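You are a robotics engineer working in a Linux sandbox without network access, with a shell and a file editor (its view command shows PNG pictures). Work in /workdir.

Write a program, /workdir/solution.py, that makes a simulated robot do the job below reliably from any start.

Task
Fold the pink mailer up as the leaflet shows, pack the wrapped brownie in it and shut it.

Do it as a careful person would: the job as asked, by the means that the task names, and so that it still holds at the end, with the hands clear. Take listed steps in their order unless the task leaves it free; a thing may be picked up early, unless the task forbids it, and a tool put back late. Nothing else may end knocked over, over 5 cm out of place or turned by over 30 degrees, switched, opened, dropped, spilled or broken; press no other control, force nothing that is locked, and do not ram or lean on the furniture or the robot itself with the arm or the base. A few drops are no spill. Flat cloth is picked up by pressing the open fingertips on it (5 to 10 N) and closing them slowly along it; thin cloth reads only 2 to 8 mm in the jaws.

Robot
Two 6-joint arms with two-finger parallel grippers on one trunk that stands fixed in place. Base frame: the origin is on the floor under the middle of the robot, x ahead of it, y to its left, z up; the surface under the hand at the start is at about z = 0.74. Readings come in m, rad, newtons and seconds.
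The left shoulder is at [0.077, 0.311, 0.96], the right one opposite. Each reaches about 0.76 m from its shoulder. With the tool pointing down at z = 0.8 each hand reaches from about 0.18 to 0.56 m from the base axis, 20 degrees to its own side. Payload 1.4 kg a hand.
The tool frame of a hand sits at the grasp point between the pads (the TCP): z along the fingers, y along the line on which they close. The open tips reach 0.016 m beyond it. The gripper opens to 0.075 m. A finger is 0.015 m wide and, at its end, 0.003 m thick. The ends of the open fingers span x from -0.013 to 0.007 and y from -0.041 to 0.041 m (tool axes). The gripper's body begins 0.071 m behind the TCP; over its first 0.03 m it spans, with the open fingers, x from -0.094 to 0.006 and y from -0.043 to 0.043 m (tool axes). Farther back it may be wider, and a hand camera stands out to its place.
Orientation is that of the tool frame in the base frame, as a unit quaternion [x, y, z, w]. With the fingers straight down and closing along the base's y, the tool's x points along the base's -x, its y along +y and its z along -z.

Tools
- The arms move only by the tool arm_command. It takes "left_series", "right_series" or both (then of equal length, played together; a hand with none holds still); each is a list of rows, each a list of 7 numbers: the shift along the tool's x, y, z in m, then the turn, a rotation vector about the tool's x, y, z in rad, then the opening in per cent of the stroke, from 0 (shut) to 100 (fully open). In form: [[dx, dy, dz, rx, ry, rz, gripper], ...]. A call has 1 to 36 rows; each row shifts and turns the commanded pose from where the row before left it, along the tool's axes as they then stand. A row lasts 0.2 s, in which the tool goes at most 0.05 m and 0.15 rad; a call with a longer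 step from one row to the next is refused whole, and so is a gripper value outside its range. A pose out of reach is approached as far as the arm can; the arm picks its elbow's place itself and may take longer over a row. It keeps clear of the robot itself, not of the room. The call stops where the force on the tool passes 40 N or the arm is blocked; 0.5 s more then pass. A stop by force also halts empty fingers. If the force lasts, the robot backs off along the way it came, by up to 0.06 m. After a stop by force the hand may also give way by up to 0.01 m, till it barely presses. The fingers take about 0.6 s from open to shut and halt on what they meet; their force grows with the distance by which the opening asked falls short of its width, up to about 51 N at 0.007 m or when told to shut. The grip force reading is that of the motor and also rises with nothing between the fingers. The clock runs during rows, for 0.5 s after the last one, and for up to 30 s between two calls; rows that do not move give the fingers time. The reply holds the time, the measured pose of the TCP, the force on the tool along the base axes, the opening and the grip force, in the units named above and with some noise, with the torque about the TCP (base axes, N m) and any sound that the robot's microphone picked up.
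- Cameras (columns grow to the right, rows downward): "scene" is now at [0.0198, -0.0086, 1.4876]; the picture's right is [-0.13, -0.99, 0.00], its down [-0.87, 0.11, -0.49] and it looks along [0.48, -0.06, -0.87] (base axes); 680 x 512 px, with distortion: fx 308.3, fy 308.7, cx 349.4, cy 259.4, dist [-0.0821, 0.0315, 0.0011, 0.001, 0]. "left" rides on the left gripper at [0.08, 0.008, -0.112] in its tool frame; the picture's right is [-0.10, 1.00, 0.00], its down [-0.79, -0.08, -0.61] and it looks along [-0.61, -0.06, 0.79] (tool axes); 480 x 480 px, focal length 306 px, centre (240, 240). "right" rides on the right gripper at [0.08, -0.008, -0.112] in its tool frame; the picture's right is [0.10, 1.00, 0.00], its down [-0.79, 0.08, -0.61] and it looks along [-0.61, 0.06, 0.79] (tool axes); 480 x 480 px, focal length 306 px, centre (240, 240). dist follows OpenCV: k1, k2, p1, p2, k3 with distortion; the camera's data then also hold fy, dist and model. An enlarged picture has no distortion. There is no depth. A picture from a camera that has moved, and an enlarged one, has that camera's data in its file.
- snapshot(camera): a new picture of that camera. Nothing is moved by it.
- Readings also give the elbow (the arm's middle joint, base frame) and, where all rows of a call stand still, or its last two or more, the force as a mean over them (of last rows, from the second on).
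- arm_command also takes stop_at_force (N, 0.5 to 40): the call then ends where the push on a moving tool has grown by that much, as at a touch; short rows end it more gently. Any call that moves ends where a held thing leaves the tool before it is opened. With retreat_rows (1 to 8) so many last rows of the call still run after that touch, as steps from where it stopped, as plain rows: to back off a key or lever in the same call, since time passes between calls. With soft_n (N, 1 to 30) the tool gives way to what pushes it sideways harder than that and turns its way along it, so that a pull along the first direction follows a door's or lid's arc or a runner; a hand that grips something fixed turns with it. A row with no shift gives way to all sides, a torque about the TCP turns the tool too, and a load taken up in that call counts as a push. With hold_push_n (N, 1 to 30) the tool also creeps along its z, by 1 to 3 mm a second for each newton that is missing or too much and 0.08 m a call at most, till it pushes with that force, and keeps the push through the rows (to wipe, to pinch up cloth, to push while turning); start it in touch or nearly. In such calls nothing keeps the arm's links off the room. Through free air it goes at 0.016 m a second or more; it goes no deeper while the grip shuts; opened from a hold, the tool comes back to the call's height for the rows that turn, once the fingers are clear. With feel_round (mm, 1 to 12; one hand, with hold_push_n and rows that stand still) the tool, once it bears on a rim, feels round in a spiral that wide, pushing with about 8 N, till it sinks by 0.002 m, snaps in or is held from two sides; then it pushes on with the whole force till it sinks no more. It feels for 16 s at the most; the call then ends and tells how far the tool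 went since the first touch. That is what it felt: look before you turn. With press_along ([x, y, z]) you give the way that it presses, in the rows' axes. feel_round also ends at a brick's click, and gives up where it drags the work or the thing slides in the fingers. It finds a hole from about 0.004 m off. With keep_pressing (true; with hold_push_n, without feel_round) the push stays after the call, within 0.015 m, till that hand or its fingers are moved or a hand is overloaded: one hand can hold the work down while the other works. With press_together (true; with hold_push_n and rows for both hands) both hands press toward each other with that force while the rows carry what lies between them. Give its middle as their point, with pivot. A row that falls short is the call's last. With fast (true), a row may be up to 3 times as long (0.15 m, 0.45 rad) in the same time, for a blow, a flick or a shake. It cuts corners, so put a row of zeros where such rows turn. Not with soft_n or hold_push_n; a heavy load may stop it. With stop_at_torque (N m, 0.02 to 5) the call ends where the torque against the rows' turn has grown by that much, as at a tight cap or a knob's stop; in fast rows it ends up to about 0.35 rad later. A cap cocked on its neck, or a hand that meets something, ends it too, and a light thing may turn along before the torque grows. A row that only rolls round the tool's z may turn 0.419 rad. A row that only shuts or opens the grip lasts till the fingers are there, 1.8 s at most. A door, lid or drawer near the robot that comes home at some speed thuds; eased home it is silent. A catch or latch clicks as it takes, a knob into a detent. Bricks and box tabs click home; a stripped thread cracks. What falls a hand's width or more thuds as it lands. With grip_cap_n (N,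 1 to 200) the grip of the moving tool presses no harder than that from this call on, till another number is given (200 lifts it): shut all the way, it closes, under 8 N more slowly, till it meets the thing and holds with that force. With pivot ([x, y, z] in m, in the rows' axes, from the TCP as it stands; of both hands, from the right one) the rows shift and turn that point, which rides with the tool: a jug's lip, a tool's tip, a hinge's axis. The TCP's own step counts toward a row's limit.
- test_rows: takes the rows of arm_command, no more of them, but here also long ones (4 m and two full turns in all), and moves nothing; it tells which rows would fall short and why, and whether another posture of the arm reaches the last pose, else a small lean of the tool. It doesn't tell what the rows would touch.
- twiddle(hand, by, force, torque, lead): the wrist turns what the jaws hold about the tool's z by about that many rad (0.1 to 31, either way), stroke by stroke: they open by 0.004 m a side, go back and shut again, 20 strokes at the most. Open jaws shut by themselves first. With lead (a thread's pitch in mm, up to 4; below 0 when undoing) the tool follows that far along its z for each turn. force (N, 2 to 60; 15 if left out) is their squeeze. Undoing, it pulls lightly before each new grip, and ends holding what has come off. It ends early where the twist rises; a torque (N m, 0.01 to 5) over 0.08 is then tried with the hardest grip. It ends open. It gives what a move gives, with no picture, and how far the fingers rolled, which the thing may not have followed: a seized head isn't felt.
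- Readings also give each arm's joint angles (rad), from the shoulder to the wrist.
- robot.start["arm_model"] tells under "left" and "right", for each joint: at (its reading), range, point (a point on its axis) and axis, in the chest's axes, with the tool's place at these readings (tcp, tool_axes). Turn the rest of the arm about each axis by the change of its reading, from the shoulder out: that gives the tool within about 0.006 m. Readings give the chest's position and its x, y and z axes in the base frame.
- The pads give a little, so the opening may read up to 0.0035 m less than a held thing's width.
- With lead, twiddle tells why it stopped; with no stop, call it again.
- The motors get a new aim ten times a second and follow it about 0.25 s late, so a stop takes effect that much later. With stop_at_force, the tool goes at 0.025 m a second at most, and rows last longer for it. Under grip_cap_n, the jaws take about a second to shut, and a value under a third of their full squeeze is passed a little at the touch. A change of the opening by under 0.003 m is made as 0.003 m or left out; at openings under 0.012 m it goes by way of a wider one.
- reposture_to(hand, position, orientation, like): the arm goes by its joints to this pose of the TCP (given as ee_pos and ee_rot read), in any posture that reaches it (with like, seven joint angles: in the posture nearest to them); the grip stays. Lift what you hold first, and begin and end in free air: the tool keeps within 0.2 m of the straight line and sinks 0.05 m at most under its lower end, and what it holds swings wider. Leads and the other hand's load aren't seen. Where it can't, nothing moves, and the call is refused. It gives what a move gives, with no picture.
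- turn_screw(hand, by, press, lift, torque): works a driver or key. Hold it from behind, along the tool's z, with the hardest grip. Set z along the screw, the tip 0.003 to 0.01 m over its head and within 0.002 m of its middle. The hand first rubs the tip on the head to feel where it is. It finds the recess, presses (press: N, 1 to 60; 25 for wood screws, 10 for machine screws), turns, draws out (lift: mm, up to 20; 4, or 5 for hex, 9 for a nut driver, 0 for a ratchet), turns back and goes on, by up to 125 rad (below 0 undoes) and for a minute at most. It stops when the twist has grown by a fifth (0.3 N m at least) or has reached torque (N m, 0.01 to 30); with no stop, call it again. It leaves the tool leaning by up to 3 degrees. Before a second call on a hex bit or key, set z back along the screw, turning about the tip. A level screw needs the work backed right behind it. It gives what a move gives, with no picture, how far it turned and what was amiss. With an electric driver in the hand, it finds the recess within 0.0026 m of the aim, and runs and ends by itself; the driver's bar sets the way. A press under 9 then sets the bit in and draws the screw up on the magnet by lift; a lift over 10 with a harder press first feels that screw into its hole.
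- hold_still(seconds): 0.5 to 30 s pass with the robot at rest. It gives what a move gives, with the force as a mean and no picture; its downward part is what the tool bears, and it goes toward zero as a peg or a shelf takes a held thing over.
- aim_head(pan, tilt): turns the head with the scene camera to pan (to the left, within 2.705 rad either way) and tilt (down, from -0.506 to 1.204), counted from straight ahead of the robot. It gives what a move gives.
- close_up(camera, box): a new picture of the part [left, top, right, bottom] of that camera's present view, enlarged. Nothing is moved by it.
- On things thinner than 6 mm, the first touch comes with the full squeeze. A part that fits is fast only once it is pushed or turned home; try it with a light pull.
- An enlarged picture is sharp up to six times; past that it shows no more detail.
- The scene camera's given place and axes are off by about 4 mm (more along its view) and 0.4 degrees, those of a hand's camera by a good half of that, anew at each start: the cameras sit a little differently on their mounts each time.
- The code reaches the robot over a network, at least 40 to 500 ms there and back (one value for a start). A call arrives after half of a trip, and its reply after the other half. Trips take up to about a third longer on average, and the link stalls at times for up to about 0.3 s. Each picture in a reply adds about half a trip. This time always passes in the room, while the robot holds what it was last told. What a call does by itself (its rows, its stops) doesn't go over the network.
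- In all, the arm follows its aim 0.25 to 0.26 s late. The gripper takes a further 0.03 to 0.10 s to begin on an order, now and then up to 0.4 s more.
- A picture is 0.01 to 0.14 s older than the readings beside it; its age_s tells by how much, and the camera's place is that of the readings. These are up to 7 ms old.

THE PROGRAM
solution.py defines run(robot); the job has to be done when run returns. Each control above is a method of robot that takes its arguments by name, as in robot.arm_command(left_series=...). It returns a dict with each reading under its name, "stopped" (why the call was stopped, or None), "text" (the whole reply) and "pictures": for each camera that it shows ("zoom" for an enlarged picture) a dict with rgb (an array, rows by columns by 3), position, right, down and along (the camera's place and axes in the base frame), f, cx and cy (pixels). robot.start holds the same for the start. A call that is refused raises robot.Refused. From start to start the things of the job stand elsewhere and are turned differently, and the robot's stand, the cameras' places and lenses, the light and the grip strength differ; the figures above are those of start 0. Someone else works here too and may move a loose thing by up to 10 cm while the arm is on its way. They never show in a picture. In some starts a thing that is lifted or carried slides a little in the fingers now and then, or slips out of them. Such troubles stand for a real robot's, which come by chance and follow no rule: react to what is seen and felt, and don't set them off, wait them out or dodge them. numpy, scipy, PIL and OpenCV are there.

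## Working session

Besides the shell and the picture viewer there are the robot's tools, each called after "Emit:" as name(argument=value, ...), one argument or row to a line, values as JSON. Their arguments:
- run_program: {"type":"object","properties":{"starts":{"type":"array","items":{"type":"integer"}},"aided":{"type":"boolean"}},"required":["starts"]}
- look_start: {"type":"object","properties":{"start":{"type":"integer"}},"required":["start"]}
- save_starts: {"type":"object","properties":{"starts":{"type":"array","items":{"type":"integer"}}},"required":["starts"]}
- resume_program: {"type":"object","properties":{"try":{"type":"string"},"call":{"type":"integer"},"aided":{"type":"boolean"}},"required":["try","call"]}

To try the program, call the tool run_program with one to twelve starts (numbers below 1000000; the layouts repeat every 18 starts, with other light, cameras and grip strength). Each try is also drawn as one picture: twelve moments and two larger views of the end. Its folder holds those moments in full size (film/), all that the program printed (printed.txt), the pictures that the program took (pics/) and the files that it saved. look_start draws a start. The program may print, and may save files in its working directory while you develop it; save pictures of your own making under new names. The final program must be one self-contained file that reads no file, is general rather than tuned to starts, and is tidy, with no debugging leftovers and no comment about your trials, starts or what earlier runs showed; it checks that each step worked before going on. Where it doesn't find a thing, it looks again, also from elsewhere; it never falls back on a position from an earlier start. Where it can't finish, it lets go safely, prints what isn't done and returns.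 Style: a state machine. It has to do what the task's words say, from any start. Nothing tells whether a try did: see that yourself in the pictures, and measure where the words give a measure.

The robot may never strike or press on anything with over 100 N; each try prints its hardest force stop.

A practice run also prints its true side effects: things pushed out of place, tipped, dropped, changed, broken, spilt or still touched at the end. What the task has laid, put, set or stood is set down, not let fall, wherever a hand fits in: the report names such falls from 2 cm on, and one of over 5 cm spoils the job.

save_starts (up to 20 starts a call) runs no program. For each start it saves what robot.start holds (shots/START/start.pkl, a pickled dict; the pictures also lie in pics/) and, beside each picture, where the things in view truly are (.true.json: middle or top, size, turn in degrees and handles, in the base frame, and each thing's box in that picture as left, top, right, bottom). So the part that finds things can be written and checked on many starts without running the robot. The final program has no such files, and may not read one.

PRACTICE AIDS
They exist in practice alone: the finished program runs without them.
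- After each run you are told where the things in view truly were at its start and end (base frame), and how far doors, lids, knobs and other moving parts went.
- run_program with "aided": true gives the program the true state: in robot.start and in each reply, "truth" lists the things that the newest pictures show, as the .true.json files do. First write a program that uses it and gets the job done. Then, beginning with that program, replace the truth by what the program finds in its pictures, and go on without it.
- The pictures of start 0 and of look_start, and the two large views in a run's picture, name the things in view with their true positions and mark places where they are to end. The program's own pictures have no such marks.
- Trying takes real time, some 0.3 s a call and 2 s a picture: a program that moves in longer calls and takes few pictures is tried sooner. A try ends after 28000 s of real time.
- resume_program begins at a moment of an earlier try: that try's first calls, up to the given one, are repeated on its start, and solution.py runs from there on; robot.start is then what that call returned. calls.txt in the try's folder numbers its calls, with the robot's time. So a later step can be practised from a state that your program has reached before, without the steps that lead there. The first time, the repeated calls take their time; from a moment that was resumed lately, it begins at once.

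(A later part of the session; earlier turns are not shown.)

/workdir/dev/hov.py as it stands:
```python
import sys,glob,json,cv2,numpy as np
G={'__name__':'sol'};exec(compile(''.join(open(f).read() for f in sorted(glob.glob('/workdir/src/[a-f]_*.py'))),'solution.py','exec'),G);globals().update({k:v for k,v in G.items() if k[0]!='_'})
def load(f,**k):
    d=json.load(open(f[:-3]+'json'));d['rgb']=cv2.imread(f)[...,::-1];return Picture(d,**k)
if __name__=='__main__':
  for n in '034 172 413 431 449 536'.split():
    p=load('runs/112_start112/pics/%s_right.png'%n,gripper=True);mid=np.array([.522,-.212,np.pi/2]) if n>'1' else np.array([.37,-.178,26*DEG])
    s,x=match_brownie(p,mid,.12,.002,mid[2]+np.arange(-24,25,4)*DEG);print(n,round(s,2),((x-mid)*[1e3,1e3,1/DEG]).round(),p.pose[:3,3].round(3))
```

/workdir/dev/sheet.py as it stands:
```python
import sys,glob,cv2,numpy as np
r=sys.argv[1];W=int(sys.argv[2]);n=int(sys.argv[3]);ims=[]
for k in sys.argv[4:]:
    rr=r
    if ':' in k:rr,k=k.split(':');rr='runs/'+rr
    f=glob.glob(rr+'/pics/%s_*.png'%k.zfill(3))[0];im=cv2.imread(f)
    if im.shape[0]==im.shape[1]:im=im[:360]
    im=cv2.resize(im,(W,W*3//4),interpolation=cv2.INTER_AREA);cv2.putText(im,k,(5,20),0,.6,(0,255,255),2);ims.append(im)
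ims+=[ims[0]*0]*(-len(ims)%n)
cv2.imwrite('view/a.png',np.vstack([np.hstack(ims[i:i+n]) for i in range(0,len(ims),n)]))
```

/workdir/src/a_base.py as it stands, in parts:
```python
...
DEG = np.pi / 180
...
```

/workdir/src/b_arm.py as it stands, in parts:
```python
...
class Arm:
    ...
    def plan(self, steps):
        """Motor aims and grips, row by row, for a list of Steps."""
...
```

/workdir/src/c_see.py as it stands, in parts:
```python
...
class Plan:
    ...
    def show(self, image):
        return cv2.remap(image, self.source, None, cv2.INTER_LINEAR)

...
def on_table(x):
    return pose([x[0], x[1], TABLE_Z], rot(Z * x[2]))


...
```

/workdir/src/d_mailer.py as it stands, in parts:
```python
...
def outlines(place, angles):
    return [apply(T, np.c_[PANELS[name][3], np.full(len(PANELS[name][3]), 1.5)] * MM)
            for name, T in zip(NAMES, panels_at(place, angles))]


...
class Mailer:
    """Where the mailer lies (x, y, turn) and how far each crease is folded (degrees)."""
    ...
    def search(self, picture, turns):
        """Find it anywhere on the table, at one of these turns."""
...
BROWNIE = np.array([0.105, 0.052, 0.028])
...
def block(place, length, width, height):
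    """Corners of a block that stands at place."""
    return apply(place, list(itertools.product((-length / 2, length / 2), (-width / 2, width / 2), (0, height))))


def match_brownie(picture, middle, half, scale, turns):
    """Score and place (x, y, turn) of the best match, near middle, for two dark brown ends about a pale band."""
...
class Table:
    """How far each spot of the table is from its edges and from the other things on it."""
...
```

```bash
cd /workdir && for r in runs/10[0-9]_* runs/11[0-7]_*; do a=$(ls -l --time-style=+%T -tr $r/pics 2>/dev/null | sed -n 2p | awk '{print $6}'); b=$(ls -l --time-style=+%T $r/film.png | awk '{print $6}'); echo $r $a $b $(tail -1 $r/calls.txt | cut -c1-40); done; nproc
```

```text
runs/100_start21 00:00:00 00:00:00 390 950.0 s arm_command
runs/100_start22 00:00:00 00:00:00 393 939.5 s arm_command
runs/100_start23 00:00:00 00:00:00 388 1019.6 s arm_command
runs/100_start26 00:00:00 00:00:00 382 1048.5 s arm_command
runs/100_start36 00:00:00 00:00:00 383 997.4 s arm_command
runs/100_start38 00:00:00 00:00:00 422 1014.7 s arm_command
runs/101_start36 00:00:00 31 67.8 s arm_command
runs/102_start36 00:00:00 31 66.0 s arm_command
runs/103_start27 00:00:00 00:00:00 449 1195.3 s arm_command
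runs/104_start103 00:00:00 00:00:00 405 996.5 s arm_command
runs/104_start104 00:00:00 00:00:00 381 1096.9 s arm_command
runs/104_start106 00:00:00 00:00:00 389 1014.7 s arm_command
runs/104_start108 00:00:00 00:00:00 386 967.6 s arm_command
runs/105_start103 00:00:00 00:00:00 106 320.8 s arm_command
runs/106_start103 00:00:00 70 37.8 s test_rows
runs/107_start103 00:00:00 1 3.1 s arm_command
runs/108_start103 00:00:00 121 66.4 s test_rows
runs/109_start103 00:00:00 89 47.7 s test_rows
runs/110_start103 00:00:00 178 93.6 s test_rows
runs/111_start103 00:00:00 00:00:00 171 533.8 s close_up
runs/112_start109 00:00:00 00:00:00 383 989.8 s arm_command
runs/112_start110 00:00:00 00:00:00 427 1098.2 s arm_command
runs/112_start111 00:00:00 00:00:00 382 1040.1 s arm_command
runs/112_start112 00:00:00 00:00:00 508 1442.3 s arm_command
runs/112_start121 00:00:00 00:00:00 381 1071.9 s arm_command
runs/115_start113 00:00:00 00:00:00 383 1004.1 s arm_command
runs/115_start114 00:00:00 00:00:00 385 1029.0 s arm_command
runs/115_start115 00:00:00 00:00:00 357 1009.1 s arm_command
runs/115_start116 00:00:00 00:00:00 390 1137.5 s arm_command
runs/115_start117 00:00:00 00:00:00 402 1008.4 s arm_command
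runs/116_start118 00:00:00 00:00:00 697 1756.8 s arm_command
runs/116_start119 00:00:00 00:00:00 434 1038.5 s arm_command
runs/116_start120 00:00:00 00:00:00 438 1087.5 s arm_command
runs/116_start123 00:00:00 00:00:00 964 2735.1 s arm_command
runs/116_start125 00:00:00 00:00:00 387 1055.1 s arm_command
runs/116_start130 00:00:00 00:00:00 384 937.1 s arm_command
runs/117_start118 00:00:00 00:00:00 522 1257.8 s arm_command
2
```

```bash
cd /workdir && ls -l --time-style=full-iso state | awk '{print $6,$7,$9}' | sort | grep -E "clear_brownie_[0-9]_|clear_brownie_1[0-2]_|check_shut" | tail -32 | cut -c6-19,30-70; stat -c '%w %y %z %n' runs/11[2567]_start1*/film.png | cut -c12-19,84-91,107-
```

```text
12-26 09:48:40 check_shut_367_942.0_278520672759.pkl
12-26 09:49:54 check_shut_396_1017.0_278594750816.pkl
12-26 09:50:10 check_shut_388_1012.9_278610467201.pkl
12-26 09:52:38 check_shut_429_1124.1_278758003624.pkl
12-26 10:18:21 check_shut_382_998.5_280301705842.pkl
12-26 10:21:47 clear_brownie_8_2.9_280507565484.pkl
12-26 10:21:47 clear_brownie_8_3.8_280507679701.pkl
12-26 10:21:47 clear_brownie_8_4.0_280507818655.pkl
12-26 10:21:48 clear_brownie_8_4.1_280508168109.pkl
12-26 10:22:11 clear_brownie_8_4.1_280531524371.pkl
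12-26 10:51:03 check_shut_375_861.1_282263340741.pkl
12-26 10:52:03 check_shut_377_952.9_282323930672.pkl
12-26 10:52:06 check_shut_378_889.6_282326142844.pkl
12-26 10:53:05 check_shut_389_913.4_282385015294.pkl
12-26 10:53:06 check_shut_379_913.3_282386870799.pkl
12-26 11:00:33 clear_brownie_8_3.2_282833668387.pkl
12-26 11:00:33 clear_brownie_8_3.6_282833777624.pkl
12-26 11:00:35 clear_brownie_8_3.9_282835816366.pkl
12-26 11:00:37 clear_brownie_8_4.1_282837116736.pkl
12-26 11:01:29 clear_brownie_8_3.7_282889387029.pkl
12-26 11:01:29 clear_brownie_8_3.4_282889660236.pkl
12-26 11:31:25 check_shut_386_917.0_284685527435.pkl
12-26 11:32:40 check_shut_383_924.7_284760492969.pkl
12-26 11:33:33 check_shut_376_973.6_284813883598.pkl
12-26 11:34:03 check_shut_415_989.1_284843117751.pkl
12-26 11:34:03 check_shut_381_995.6_284843541382.pkl
12-26 11:34:51 check_shut_375_1027.2_284891452756.pkl
12-26 11:51:12 check_shut_442_1167.0_285872789593.pkl
12-26 12:37:12 clear_brownie_8_4.7_288632600131.pkl
12-26 13:05:01 clear_brownie_8_4.8_290301528786.pkl
12-26 17:01:57 clear_brownie_9_2.6_304517526980.pkl
12-26 17:49:10 check_shut_515_1233.1_307350206857.pkl
13:50:0413:50:040 runs/112_start109/film.png
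13:53:0313:53:030 runs/112_start110/film.png
13:51:0213:51:020 runs/112_start111/film.png
13:58:5813:58:580 runs/112_start112/film.png
13:51:0413:51:040 runs/112_start121/film.png
15:10:2115:10:210 runs/115_start113/film.png
15:11:3315:11:330 runs/115_start114/film.png
15:09:5815:09:580 runs/115_start115/film.png
15:14:5815:14:580 runs/115_start116/film.png
15:11:0515:11:050 runs/115_start117/film.png
16:22:3516:22:350 runs/116_start118/film.png
15:54:2515:54:250 runs/116_start119/film.png
15:56:3615:56:360 runs/116_start120/film.png
16:46:5916:46:590 runs/116_start123/film.png
15:54:4215:54:420 runs/116_start125/film.png
15:52:1815:52:180 runs/116_start130/film.png
17:51:0717:51:070 runs/117_start118/film.png
```

```bash
cd /workdir && for r in runs/100_* runs/103_* runs/99_* runs/98_*; do [ -f $r/log.txt ] || continue; echo $r; awk '/== shut_lid/{f=1} f&&/bear_on/{print; n++} n>=4{exit}' $r/log.txt | sed -E 's/^([0-9]+) [^ ]+ /\1 /; s/L\([^)]*\) m\([^)]*\) g[0-9:]+ F[0-9./]+//; s/(box|brownie)\([^)]*\)//g' | cut -c1-90; done
```

```text
runs/100_start21
348 R(-11,66,210) m(4,2,-1) g36 F4.0/20    lid=2 tuck=12
349 R(-12,66,207) m(4,12,8) g43 F4.1/18  tuck=16
350 R(-12,63,206) m(4,10,6) g43 F5.5/15 tuck=18
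351 R(-12,63,205) m(4,9,6) g43 F6.5/13 
runs/100_start22
350 R(-12,68,209) m(4,4,-2) g36 F4.0/21    lid=2 tuck=12
351 R(-11,67,208) m(4,3,-3) g36 F4.8/19 
352 R(-10,64,206) m(5,11,7) g43 F5.0/18  tuck=16
353 R(-10,63,205) m(6,10,6) g43 F6.2/17 
runs/100_start23
348 R(-13,66,213) m(2,2,1) g36 F4.0/20    tuck=13
349 R(-13,65,213) m(2,1,1) g36 F4.8/16 
350 R(-13,53,204) m(3,-0,4) g43 F5.0/16  lid=3 tuck=36
351 R(-13,48,199) m(3,-5,-0) g43 F5.8/16 tuck=45
runs/100_start26
345 R(-12,67,212) m(3,3,1) g36 F4.0/18    lid=2 tuck=12
346 R(-12,66,212) m(4,2,0) g36 F4.8/13 
347 R(-12,55,203) m(4,1,4) g43 F5.0/17  tuck=32
348 R(-12,51,201) m(4,-2,2) g43 F5.8/8 tuck=37
runs/100_start36
341 R(-11,70,210) m(4,6,-2) g36 F4.0/20    lid=4 tuck=13
342 R(-11,67,209) m(5,3,-2) g36 F4.8/21 
343 R(-11,54,199) m(5,1,0) g43 F5.0/18  tuck=40
345 R(-17,43,182) m(-1,-7,-2) g50 F5.1/8  tuck=68
runs/100_start38
381 R(-10,70,211) m(5,6,-0) g37 F4.0/18    tuck=12
382 R(-10,67,210) m(5,3,-2) g37 F4.8/19 
383 R(-10,59,203) m(6,5,4) g43 F5.0/17   lid=4 tuck=30
384 R(-10,56,201) m(6,3,2) g43 F5.8/16 tuck=35
runs/103_start27
409 R(-17,46,202) m(-2,-18,-9) g36 F4.0/17  
410 R(-14,41,193) m(1,-12,-6) g44 F2.0/12  
412 R(-16,47,185) m(-0,-3,1) g50 F0.6/5   tuck=72
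413 R(-17,45,174) m(-0,-1,5) g50 F0.7/6 L(-43,53,113) m(0,5,-0) g6:30 tuck=88
```

```bash
cd /workdir && cat src/b_arm.py
```

```text
# -------------------------------------------------------------------- arms

JOINTS = [0, 1, 3, 4, 5, 6]
STIFFNESS = np.array([80, 80, 80, 10, 10, 10.0])      # N m / rad
DRAG = [[0.009, 0.006, 0.017, 0.017, 0.020, 0.016],   # rad that friction holds a joint back, moving up
        [0.004, 0.013, 0.019, 0.022, 0.019, 0.013]]   # and down
MOST_LEAD = 0.13                                      # an aim farther beyond the tool makes the robot stop as blocked
OPEN = 75                                             # mm between the fingers
FULL = 200                                            # the grip cap that is none
TIP = np.array([0.0, 0.0, 0.016])                     # middle of the fingers' ends, from the TCP
TIP_CORNERS = np.array([(0.0045, y, 0.0157) for y in (-0.0397, 0.0397)])   # what its camera sees of an open hand's ends
# The hand's corners that stand out farthest, from the fingertips: its camera, its jaws' rail and its wrist.
HAND = np.array([(0.102, y, z) for y in (-0.02, 0.02) for z in (-0.122, -0.158)]
                + [(x, y, -0.095) for x in (0.006, -0.094) for y in (-0.046, 0.046)] + [(-0.01, 0, -0.2)])
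TRUNK_FRONT, TRUNK_TOP = 0.15, 0.90                   # the plate that the shoulders stand on
# Expected size of each calibration term: base, joint zeros, camera mount, gear play, sag.
CALIBRATION_SPREAD = np.r_[[0.01] * 3, [0.02] * 3, [0.06] * 6, [0.004] * 3, [0.01] * 3, [0.002] * 6, [0.1] * 6]


class Chain:
    """The arm's kinematics as the motors know them."""

    def __init__(self, model, chest):
        self.at = np.array(model["at"])[JOINTS]
        self.low, self.high = np.array(model["range"])[JOINTS].T
        self.point = np.array(model["point"])[JOINTS] + chest
        self.axis = np.array([unit(model["axis"][j]) for j in JOINTS])
        axes = Rotation.from_matrix(np.array(model["tool_axes"]).T).as_matrix()
        self.tool = pose(np.array(model["tcp"]) + chest, axes)

    def forward(self, q):
        """Tool pose, joint axes and joint points."""
        R, t = np.eye(3), np.zeros(3)
        axes, points = np.empty((6, 3)), np.empty((6, 3))
        for j in range(6):
            axes[j], points[j] = R @ self.axis[j], R @ self.point[j] + t
            R = R @ rot(self.axis[j] * (q[j] - self.at[j]))
            t = points[j] - R @ self.point[j]
        return pose(t, R) @ self.tool, axes, points

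    def jacobian(self, q, at=(0, 0, 0)):
        T, axes, points = self.forward(q)
        return np.vstack([np.cross(axes, apply(T, at) - points).T, axes.T])

    def weight_torque(self, q):
        """What the arm's own weight asks of each joint."""
        T, axes, points = self.forward(q)
        moment = np.cross(apply(T, [-0.04, 0, -0.12]) - points, -8 * Z)
        moment[:3] += np.cross((points[2] + points[3]) / 2 - points[:3], -15 * Z)
        moment[:2] += np.cross((points[2] - points[1]) / 2, -15 * Z)
        return (axes * moment).sum(1)


class Arm:
    """One arm: where its fingertips truly are, and what to command to get them somewhere."""

    def __init__(self, name, start):
        self.name = name
        self.side = 1 if name == "right" else -1
        self.chain = Chain(start["arm_model"][name], start["chest position"])
        self.aim = self.read_pose(start)
        self.mount = inv(self.aim) @ Picture(start["pictures"][name]).pose
        self.grip = OPEN
        self.way = np.zeros(6)                        # the way each joint last moved
        self.push = np.zeros(3)
        self.load = 0                                 # N that the fingers carry
        self.adrift = False                           # the robot's aim may not be the one that is kept here
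        self.known = 0                                # pictures that its calibration rests on
        self.drag = np.array(DRAG)
        self.terms = np.zeros(len(CALIBRATION_SPREAD))
        self.tip_from_camera = inv(self.mount) @ pose(TIP)
        self.update(start)
        self.goal = self.tip

    def read_pose(self, reply):
        return pose(reply[self.name + "_ee_pos"], Rotation.from_quat(reply[self.name + "_ee_rot"]).as_matrix())

    def refine(self, q, T, trust):
        """Joint angles near q that agree with the tool pose T."""
        weight = np.array([1, 1, 1, 0.15, 0.15, 0.15]) * trust
        A = self.chain.jacobian(q) * weight[:, None]
        self.q = q + np.linalg.solve(A.T @ A + np.eye(6), A.T @ (gap6(self.chain.forward(q)[0], T) * weight))

    def learn(self):
        """After a move through free air, correct the friction of the joints that moved."""
        short = (self.planned - self.q) * self.way
        for j in np.nonzero((self.travel > 0.015) & (np.abs(short) < 0.02))[0]:
            self.drag[int(self.way[j] < 0), j] += 0.2 * (short[j] - 0.001)

    def update(self, reply):
        self.refine(np.array(reply[self.name + "_joint angles"])[JOINTS], self.read_pose(reply), 3)
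        self.gap = reply[self.name + "_finger_gap"] / MM

    def camera_at(self, q, way, terms=None):
        """The true pose of the hand's camera at these joint readings."""
        t = self.terms if terms is None else terms
        sag = t[24:30] * self.chain.weight_torque(q) / STIFFNESS
        T = self.chain.forward(q + t[6:12] + (t[18:24] - 0.0025) * way + sag)[0]
        base = shifted(turn_about(self.chain.point[0], t[3:6]), t[:3])
        return base @ T @ pose6(t[12:18]) @ self.mount

    def tip_at(self, q, way):
        return self.camera_at(q, way) @ self.tip_from_camera

    @property
    def camera(self):
        return self.camera_at(self.q, self.way)

    @property
    def tip(self):
        return self.tip_at(self.q, self.way)

    def solve(self, T, q=None):
        """Joint readings that put the fingertips at T, or None if T is out of reach."""
        q = self.chain.at if q is None else q
        weight = np.array([1, 1, 1, 0.2, 0.2, 0.2])
        for _ in range(50):
            miss = gap6(self.tip_at(q, 0), T) * weight
            if np.abs(miss).max() < 5e-5:
                return q
            A = self.chain.jacobian(q, TIP) * weight[:, None]
            step = np.linalg.solve(A.T @ A + 1e-5 * np.eye(6), A.T @ miss)
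            q = np.clip(q + step * min(1, 0.4 / np.abs(step).max()), self.chain.low + 0.06, self.chain.high - 0.06)
        return None

    def nearest(self, T, q):
        """Joint readings that put the fingertips at T's place with the hand turned a little off, or None."""
        low, high = self.chain.low + 0.06, self.chain.high - 0.06
        weight = np.array([1, 1, 1, 0.02, 0.02, 0.02])
        fit = least_squares(lambda x: gap6(self.tip_at(x, 0), T) * weight, np.clip(q, low, high), bounds=(low, high))
        return fit.x if np.linalg.norm(fit.fun[:3]) < 0.003 and np.linalg.norm(fit.fun[3:]) < 0.02 * 25 * DEG else None

    def reaches(self, T):
        """Whether the fingertips get to T with the hand clear of the trunk."""
        corners = apply(T, HAND)
        clear = (corners[:, 0] > TRUNK_FRONT + 0.015) | (corners[:, 2] > TRUNK_TOP + 0.02)
        return clear.all() and self.solve(T) is not None

    def stiffness(self, direction):
        """Newtons that it takes to push the fingertips a metre that way."""
        return 1 / ((self.chain.jacobian(self.q, TIP)[:3].T @ direction) ** 2 / STIFFNESS).sum()

    def friction(self, q, way):
        """How far the command has to lead each joint to keep it moving that way."""
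        lead = np.where(way > 0, self.drag[0], self.drag[1])
        lead[1] += 0.0023 * abs(self.chain.weight_torque(q)[1])
        return lead * way

    def plan(self, steps):
        """Motor aims and grips, row by row, for a list of Steps."""
        rows, way, opening = [], self.way, self.grip
        reached = turned = q = self.planned if self.push.any() else self.q
        T, push = self.goal, self.push
        for step in steps:
            end = T if step.pose is None else step.pose
            grip = opening if step.grip is None else step.grip
            d = gap6(T, end)
            n = max(step.rows, int(np.ceil(max(np.linalg.norm(d[:3]), 0.17 * np.linalg.norm(d[3:])) / (step.pace * MM))))
            for k in range(1, n + 1):
                exact = self.solve(blend(T, end, k / n), q)
                q = self.nearest(blend(T, end, k / n), q) if exact is None else exact
                require(q is not None, f"the {self.name} hand cannot reach {np.round(end[:3, 3], 3)}")
                need = q - (self.terms[18:24] - 0.0025) * way - reached
                moving = np.abs(need) > 0.002
                new_way = np.where(moving, np.sign(need), way)
                if k == 1 and (new_way != way).any():
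                    rows.append((self.motor_aim(reached, new_way, push), opening))
                turned, way = np.where(new_way != way, reached, turned), new_way
                reached = np.where(moving, q - (self.terms[18:24] - 0.0025) * way, reached)
                force = push + (step.push - push) * k / n
                rows.append((self.motor_aim(reached, way, force), opening + (grip - opening) * k / n))
            T, push, opening = end, step.push, grip
        self.goal, self.push, self.way, self.grip = T, push, way, opening
        self.planned, self.travel = reached, np.abs(reached - turned)
        return rows

    def motor_aim(self, q, way, force):
        """The pose to command so that the soft joints stand at q while the fingertips push with this force."""
        lean = self.chain.jacobian(q, TIP)[:3].T @ (force + self.load * Z) / STIFFNESS
        lean *= min(1, MOST_LEAD / (np.linalg.norm(self.chain.jacobian(q)[:3] @ lean) + 1e-9))
        return self.chain.forward(np.clip(q + self.friction(q, way) + lean, self.chain.low, self.chain.high))[0]

    def row(self, aim, grip):
        """The row of arm_command that takes the motors' aim there."""
        step, self.aim = inv(self.aim) @ aim, aim
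        return np.r_[step[:3, 3], rotvec(step[:3, :3]), np.clip(100 * grip / OPEN, 0, 100)].tolist()

    def calibrate(self, views):
        """Fit the arm's errors to (joints, ways, true camera pose) triples; returns the usual miss that is left."""
        weight = np.r_[[1 / 0.0006] * 3, [1 / 0.003] * 3]

        def misses(x):
            gaps = [gap6(self.camera_at(q, way, x * CALIBRATION_SPREAD), T) * weight for q, way, T in views]
            return np.r_[np.concatenate(gaps), x]

        fit = least_squares(misses, self.terms / CALIBRATION_SPREAD, loss="soft_l1", f_scale=2, max_nfev=15)
        self.terms = fit.x * CALIBRATION_SPREAD
        self.goal = self.tip
        return np.median(np.linalg.norm((fit.fun[:6 * len(views)].reshape(-1, 6) / weight)[:, :3], axis=1))

    def find_tips(self, picture, ends):
        """Place the fingertips by the pixels at which the hand's camera has seen the end of each."""
        if all(ends):
            seen = np.array([np.median(pixels, 0) for pixels in ends])
            fit = least_squares(lambda x: (picture.pixels(apply(inv(self.mount), TIP_CORNERS + x)) - seen).ravel(), np.zeros(3))
            self.tip_from_camera = inv(self.mount) @ pose(TIP + fit.x)
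            self.goal = self.tip


class Step:
    """A straight piece of a hand's path: end pose, mm a row, opening in mm, and force to bear on the work."""

    def __init__(self, pose=None, pace=20, grip=None, push=(0, 0, 0), rows=1):
        self.pose, self.pace, self.grip, self.push, self.rows = pose, pace, grip, np.array(push, float), rows


class Hands:
    """Both arms behind the robot's arm_command."""

    def __init__(self, robot):
        self.robot = robot
        self.left, self.right = Arm("left", robot.start), Arm("right", robot.start)
        self.both = (self.left, self.right)
        self.reply = robot.start
        self.clicks = 0

    def take(self, reply):
        """Note a reply's readings and sounds."""
        self.reply = reply
        self.clicks += sum(line.count("click") for line in reply["text"].splitlines() if line.startswith("heard"))
        for arm in self.both:
            arm.update(reply)

    def move(self, paths):
        """Play {arm: [Step, ...]} together."""
        plans = {arm: arm.plan(steps) for arm, steps in paths.items()}
        count = max(map(len, plans.values()))
        todo = [{arm: rows[min(k, len(rows) - 1)] for arm, rows in plans.items()} for k in range(count)]
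        while todo:
            series, played = {arm.name + "_series": [] for arm in todo[0]}, []
            for k, ends in enumerate(todo):
                gaps = [gap6(arm.aim, T) for arm, (T, _) in ends.items()]
                parts = 1 + int(max(max(np.linalg.norm(d[:3]) / 0.049, np.linalg.norm(d[3:]) / 0.148) for d in gaps))
                if len(played) + parts > 36:
                    break
                for left_over in range(parts, 0, -1):
                    for arm, (T, grip) in ends.items():
                        series[arm.name + "_series"].append(arm.row(blend(arm.aim, T, 1 / left_over), grip))
                    played.append((k, {arm: arm.aim for arm in ends}))
            self.take(self.robot.arm_command(**series))
            stop, short = self.reply["stopped"], re.search(r"out of reach.*?row (\d+).*?short by ([\d.]+)", self.reply["text"])
            if stop:
                holding = {arm: (arm.aim, arm.grip) for arm in self.both if arm not in plans and arm.push.any()}
                self.lose_aims()
                require("left the tool" in stop, "the arms were " + stop)
                k, _ = played[int(re.search(r"row (\d+)", stop)[1]) - 1]
                todo = [{**ends, **holding} for ends in todo[min(k + 1, len(todo) - 1):]]
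                continue
            k, aims = played[int(short[1]) - 1 if short else -1]
            for arm, aim in aims.items():
                arm.aim, arm.adrift = aim, arm.adrift or bool(short)
            require(not short or float(short[2]) < 0.025, "a pose was out of reach")
            todo = todo[k + 1:]

    def grip(self, arm, opening, force=FULL):
        """Work the fingers alone, to this opening or till they press with this force."""
        if force == FULL and opening == arm.grip == 0:      # just lifting the cap leaves a light hold as it is
            self.grip(arm, 0, 45)
        arm.grip, arm.load = opening, 0
        rows = [[0, 0, 0, 0, 0, 0, 100 * opening / OPEN]] * (3 if force > 50 else 6)
        self.take(self.robot.arm_command(**{arm.name + "_series": rows}, grip_cap_n=force))
        arm.adrift = arm.adrift or "out of reach" in self.reply["text"]
        if self.reply["stopped"]:
            self.lose_aims()

    def lose_aims(self):
        """A stop sets both arms' aims to about where they stand."""
        for arm in self.both:
            arm.aim, arm.adrift = arm.read_pose(self.reply), True

    def anchor(self, arm):
        """In free air, tell the arm its aim outright, which a stop may have shifted."""
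        self.take(self.robot.reposture_to(hand=arm.name, position=arm.aim[:3, 3].tolist(), like=self.reply[arm.name + "_joint angles"],
                                          orientation=Rotation.from_matrix(arm.aim[:3, :3]).as_quat().tolist()))
        arm.adrift = False

    def glide(self, paths):
        """Move through free air, come to rest, and learn from where the arms end."""
        for arm in paths:
            if arm.adrift:
                self.anchor(arm)
        self.move({arm: steps + [Step(push=steps[-1].push, rows=2)] for arm, steps in paths.items()})
        for arm in paths:
            arm.learn()

    def place(self, paths, within=0.001):
        """Glide, then correct until the fingertips are where they should be."""
        self.glide(paths)
        for _ in range(3):
            off = [arm for arm in paths if np.linalg.norm(arm.tip[:3, 3] - arm.goal[:3, 3]) > within]
            if off:
                self.move({arm: [Step(rows=2)] for arm in off})
```

```bash
cd /workdir && ls shots | tr '\n' ' '; (END=square_up OMP_NUM_THREADS=1 python3 dev/dry.py 0 1 2 3 4 5 6 7 8 -f > /tmp/a.txt &  END=square_up OMP_NUM_THREADS=1 python3 dev/dry.py 9 10 11 12 13 14 15 16 17 -f > /tmp/b.txt; wait); cat /tmp/a.txt /tmp/b.txt | awk '/^start/{if(l)print s,l; s=$1" "$2} /clear_brownie/{l=$0} END{print s,l}' | sed 's/clear_brownie//'; python3 dev/sheet.py runs/117_start118 680 2 $(ls runs/117_start118/pics | grep scene | sed -n '1p;4p' | cut -d_ -f1 | sort -u | sed 's/^0*//' | tr '\n' ' ') 2>&1 | tail -2; ls runs/117_start118/pics | grep scene.png | head -20 | tr '\n' ' '
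```

```text
0 1 10 11 12 13 14 15 16 17 2 3 4 5 500 501 502 503 504 505 506 507 508 509 510 511 512 513 514 515 516 517 518 519 520 521 522 523 524 525 526 527 528 529 530 531 532 533 534 535 536 537 538 539 6 7 8 9 start 0     [8, 79] [442.  72. -61.] [ 510. -250.  -90.]
start 1     [8, 85] [ 492.  169. -133.] [ 520. -230.  -90.]
start 2     [8, 82] [346. -44. -30.] [ 550. -270.  -90.]
start 3     [8, 80] [302. 141. -56.] [ 500. -210.  -90.]
start 4     [8, 84] [ 286.   53. -108.] [ 550. -210.  -90.]
start 5     [8, 90] [341.   4. -85.] [ 520. -230.  -90.]
start 6     [8, 90] [421.  89. -58.] [ 530. -220.  -90.]
start 7     [1, 8] [411.   9. -97.] [ 539. -218.  -10.]
start 8     [8, 96] [ 346.  251. -116.] [ 540. -250.  -90.]
start 9     [8, 89] [400. 116. -62.] [ 520. -270.  -90.]
start 10     [8, 90] [364. 242. -61.] [ 520. -230.  -90.]
start 11     [8, 86] [ 365.  229. -114.] [ 520. -230.  -90.]
start 12     [8, 93] [334. 189. -89.] [ 520. -230.  -90.]
start 13     [8, 88] [307. 130. -82.] [ 540. -210.  -90.]
start 14     [8, 100] [ 389.  278. -121.] [ 520. -230.  -90.]
start 15     [8, 83] [415. 213. -74.] [ 520. -210.  -90.]
start 16     [8, 91] [380. 103. -54.] [ 520. -230.  -90.]
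start 17     [8, 89] [375. 113. -86.] [ 520. -230.  -90.]
000_scene.png 003_scene.png 007_scene.png 009_scene.png 010_scene.png 026_scene.png 206_scene.png 357_scene.png 381_scene.png 398_scene.png 429_scene.png 458_scene.png 468_scene.png 
```

```bash
cd /workdir && cat > dev/tb.py <<'EOF'
exec(open('/workdir/dev/hov.py').read().split("if __name__")[0])
ims=[]
for r in sys.argv[1:]:
    fs=sorted(glob.glob('runs/%s/pics/*_scene.png'%r));f=[f for f in fs if 5<int(f.split('/')[-1][:3])<14][0]
    p=load(f);m=Mailer((.4,0,0));m.search(p,np.arange(-180,180,4)*DEG)
    _,b=match_brownie(p,np.array([.45,-.05]),.5,.004,np.arange(0,180,10)*DEG)
    T=Table(p,outlines(m.frame,m.angles)+[block(on_table(b),*BROWNIE)])
    im=T.plan.show(p.rgb[...,::-1].copy()) ;im=np.uint8(im);im[~T.clear]=im[~T.clear]//2+np.uint8([0,100,0])
    q=np.int32((np.array([.52,-.225])-T.plan.corner)/T.plan.scale);cv2.circle(im,q.tolist(),3,(0,0,255),-1)
    ims.append(np.hstack([cv2.resize(im,(512,512)),p.rgb[...,::-1]]));print(f)
cv2.imwrite('view/a.png',np.vstack(ims))
EOF
OMP_NUM_THREADS=1 python3 dev/tb.py 117_start118 100_start22
```

```text
runs/117_start118/pics/007_scene.png
runs/100_start22/pics/006_scene.png
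```

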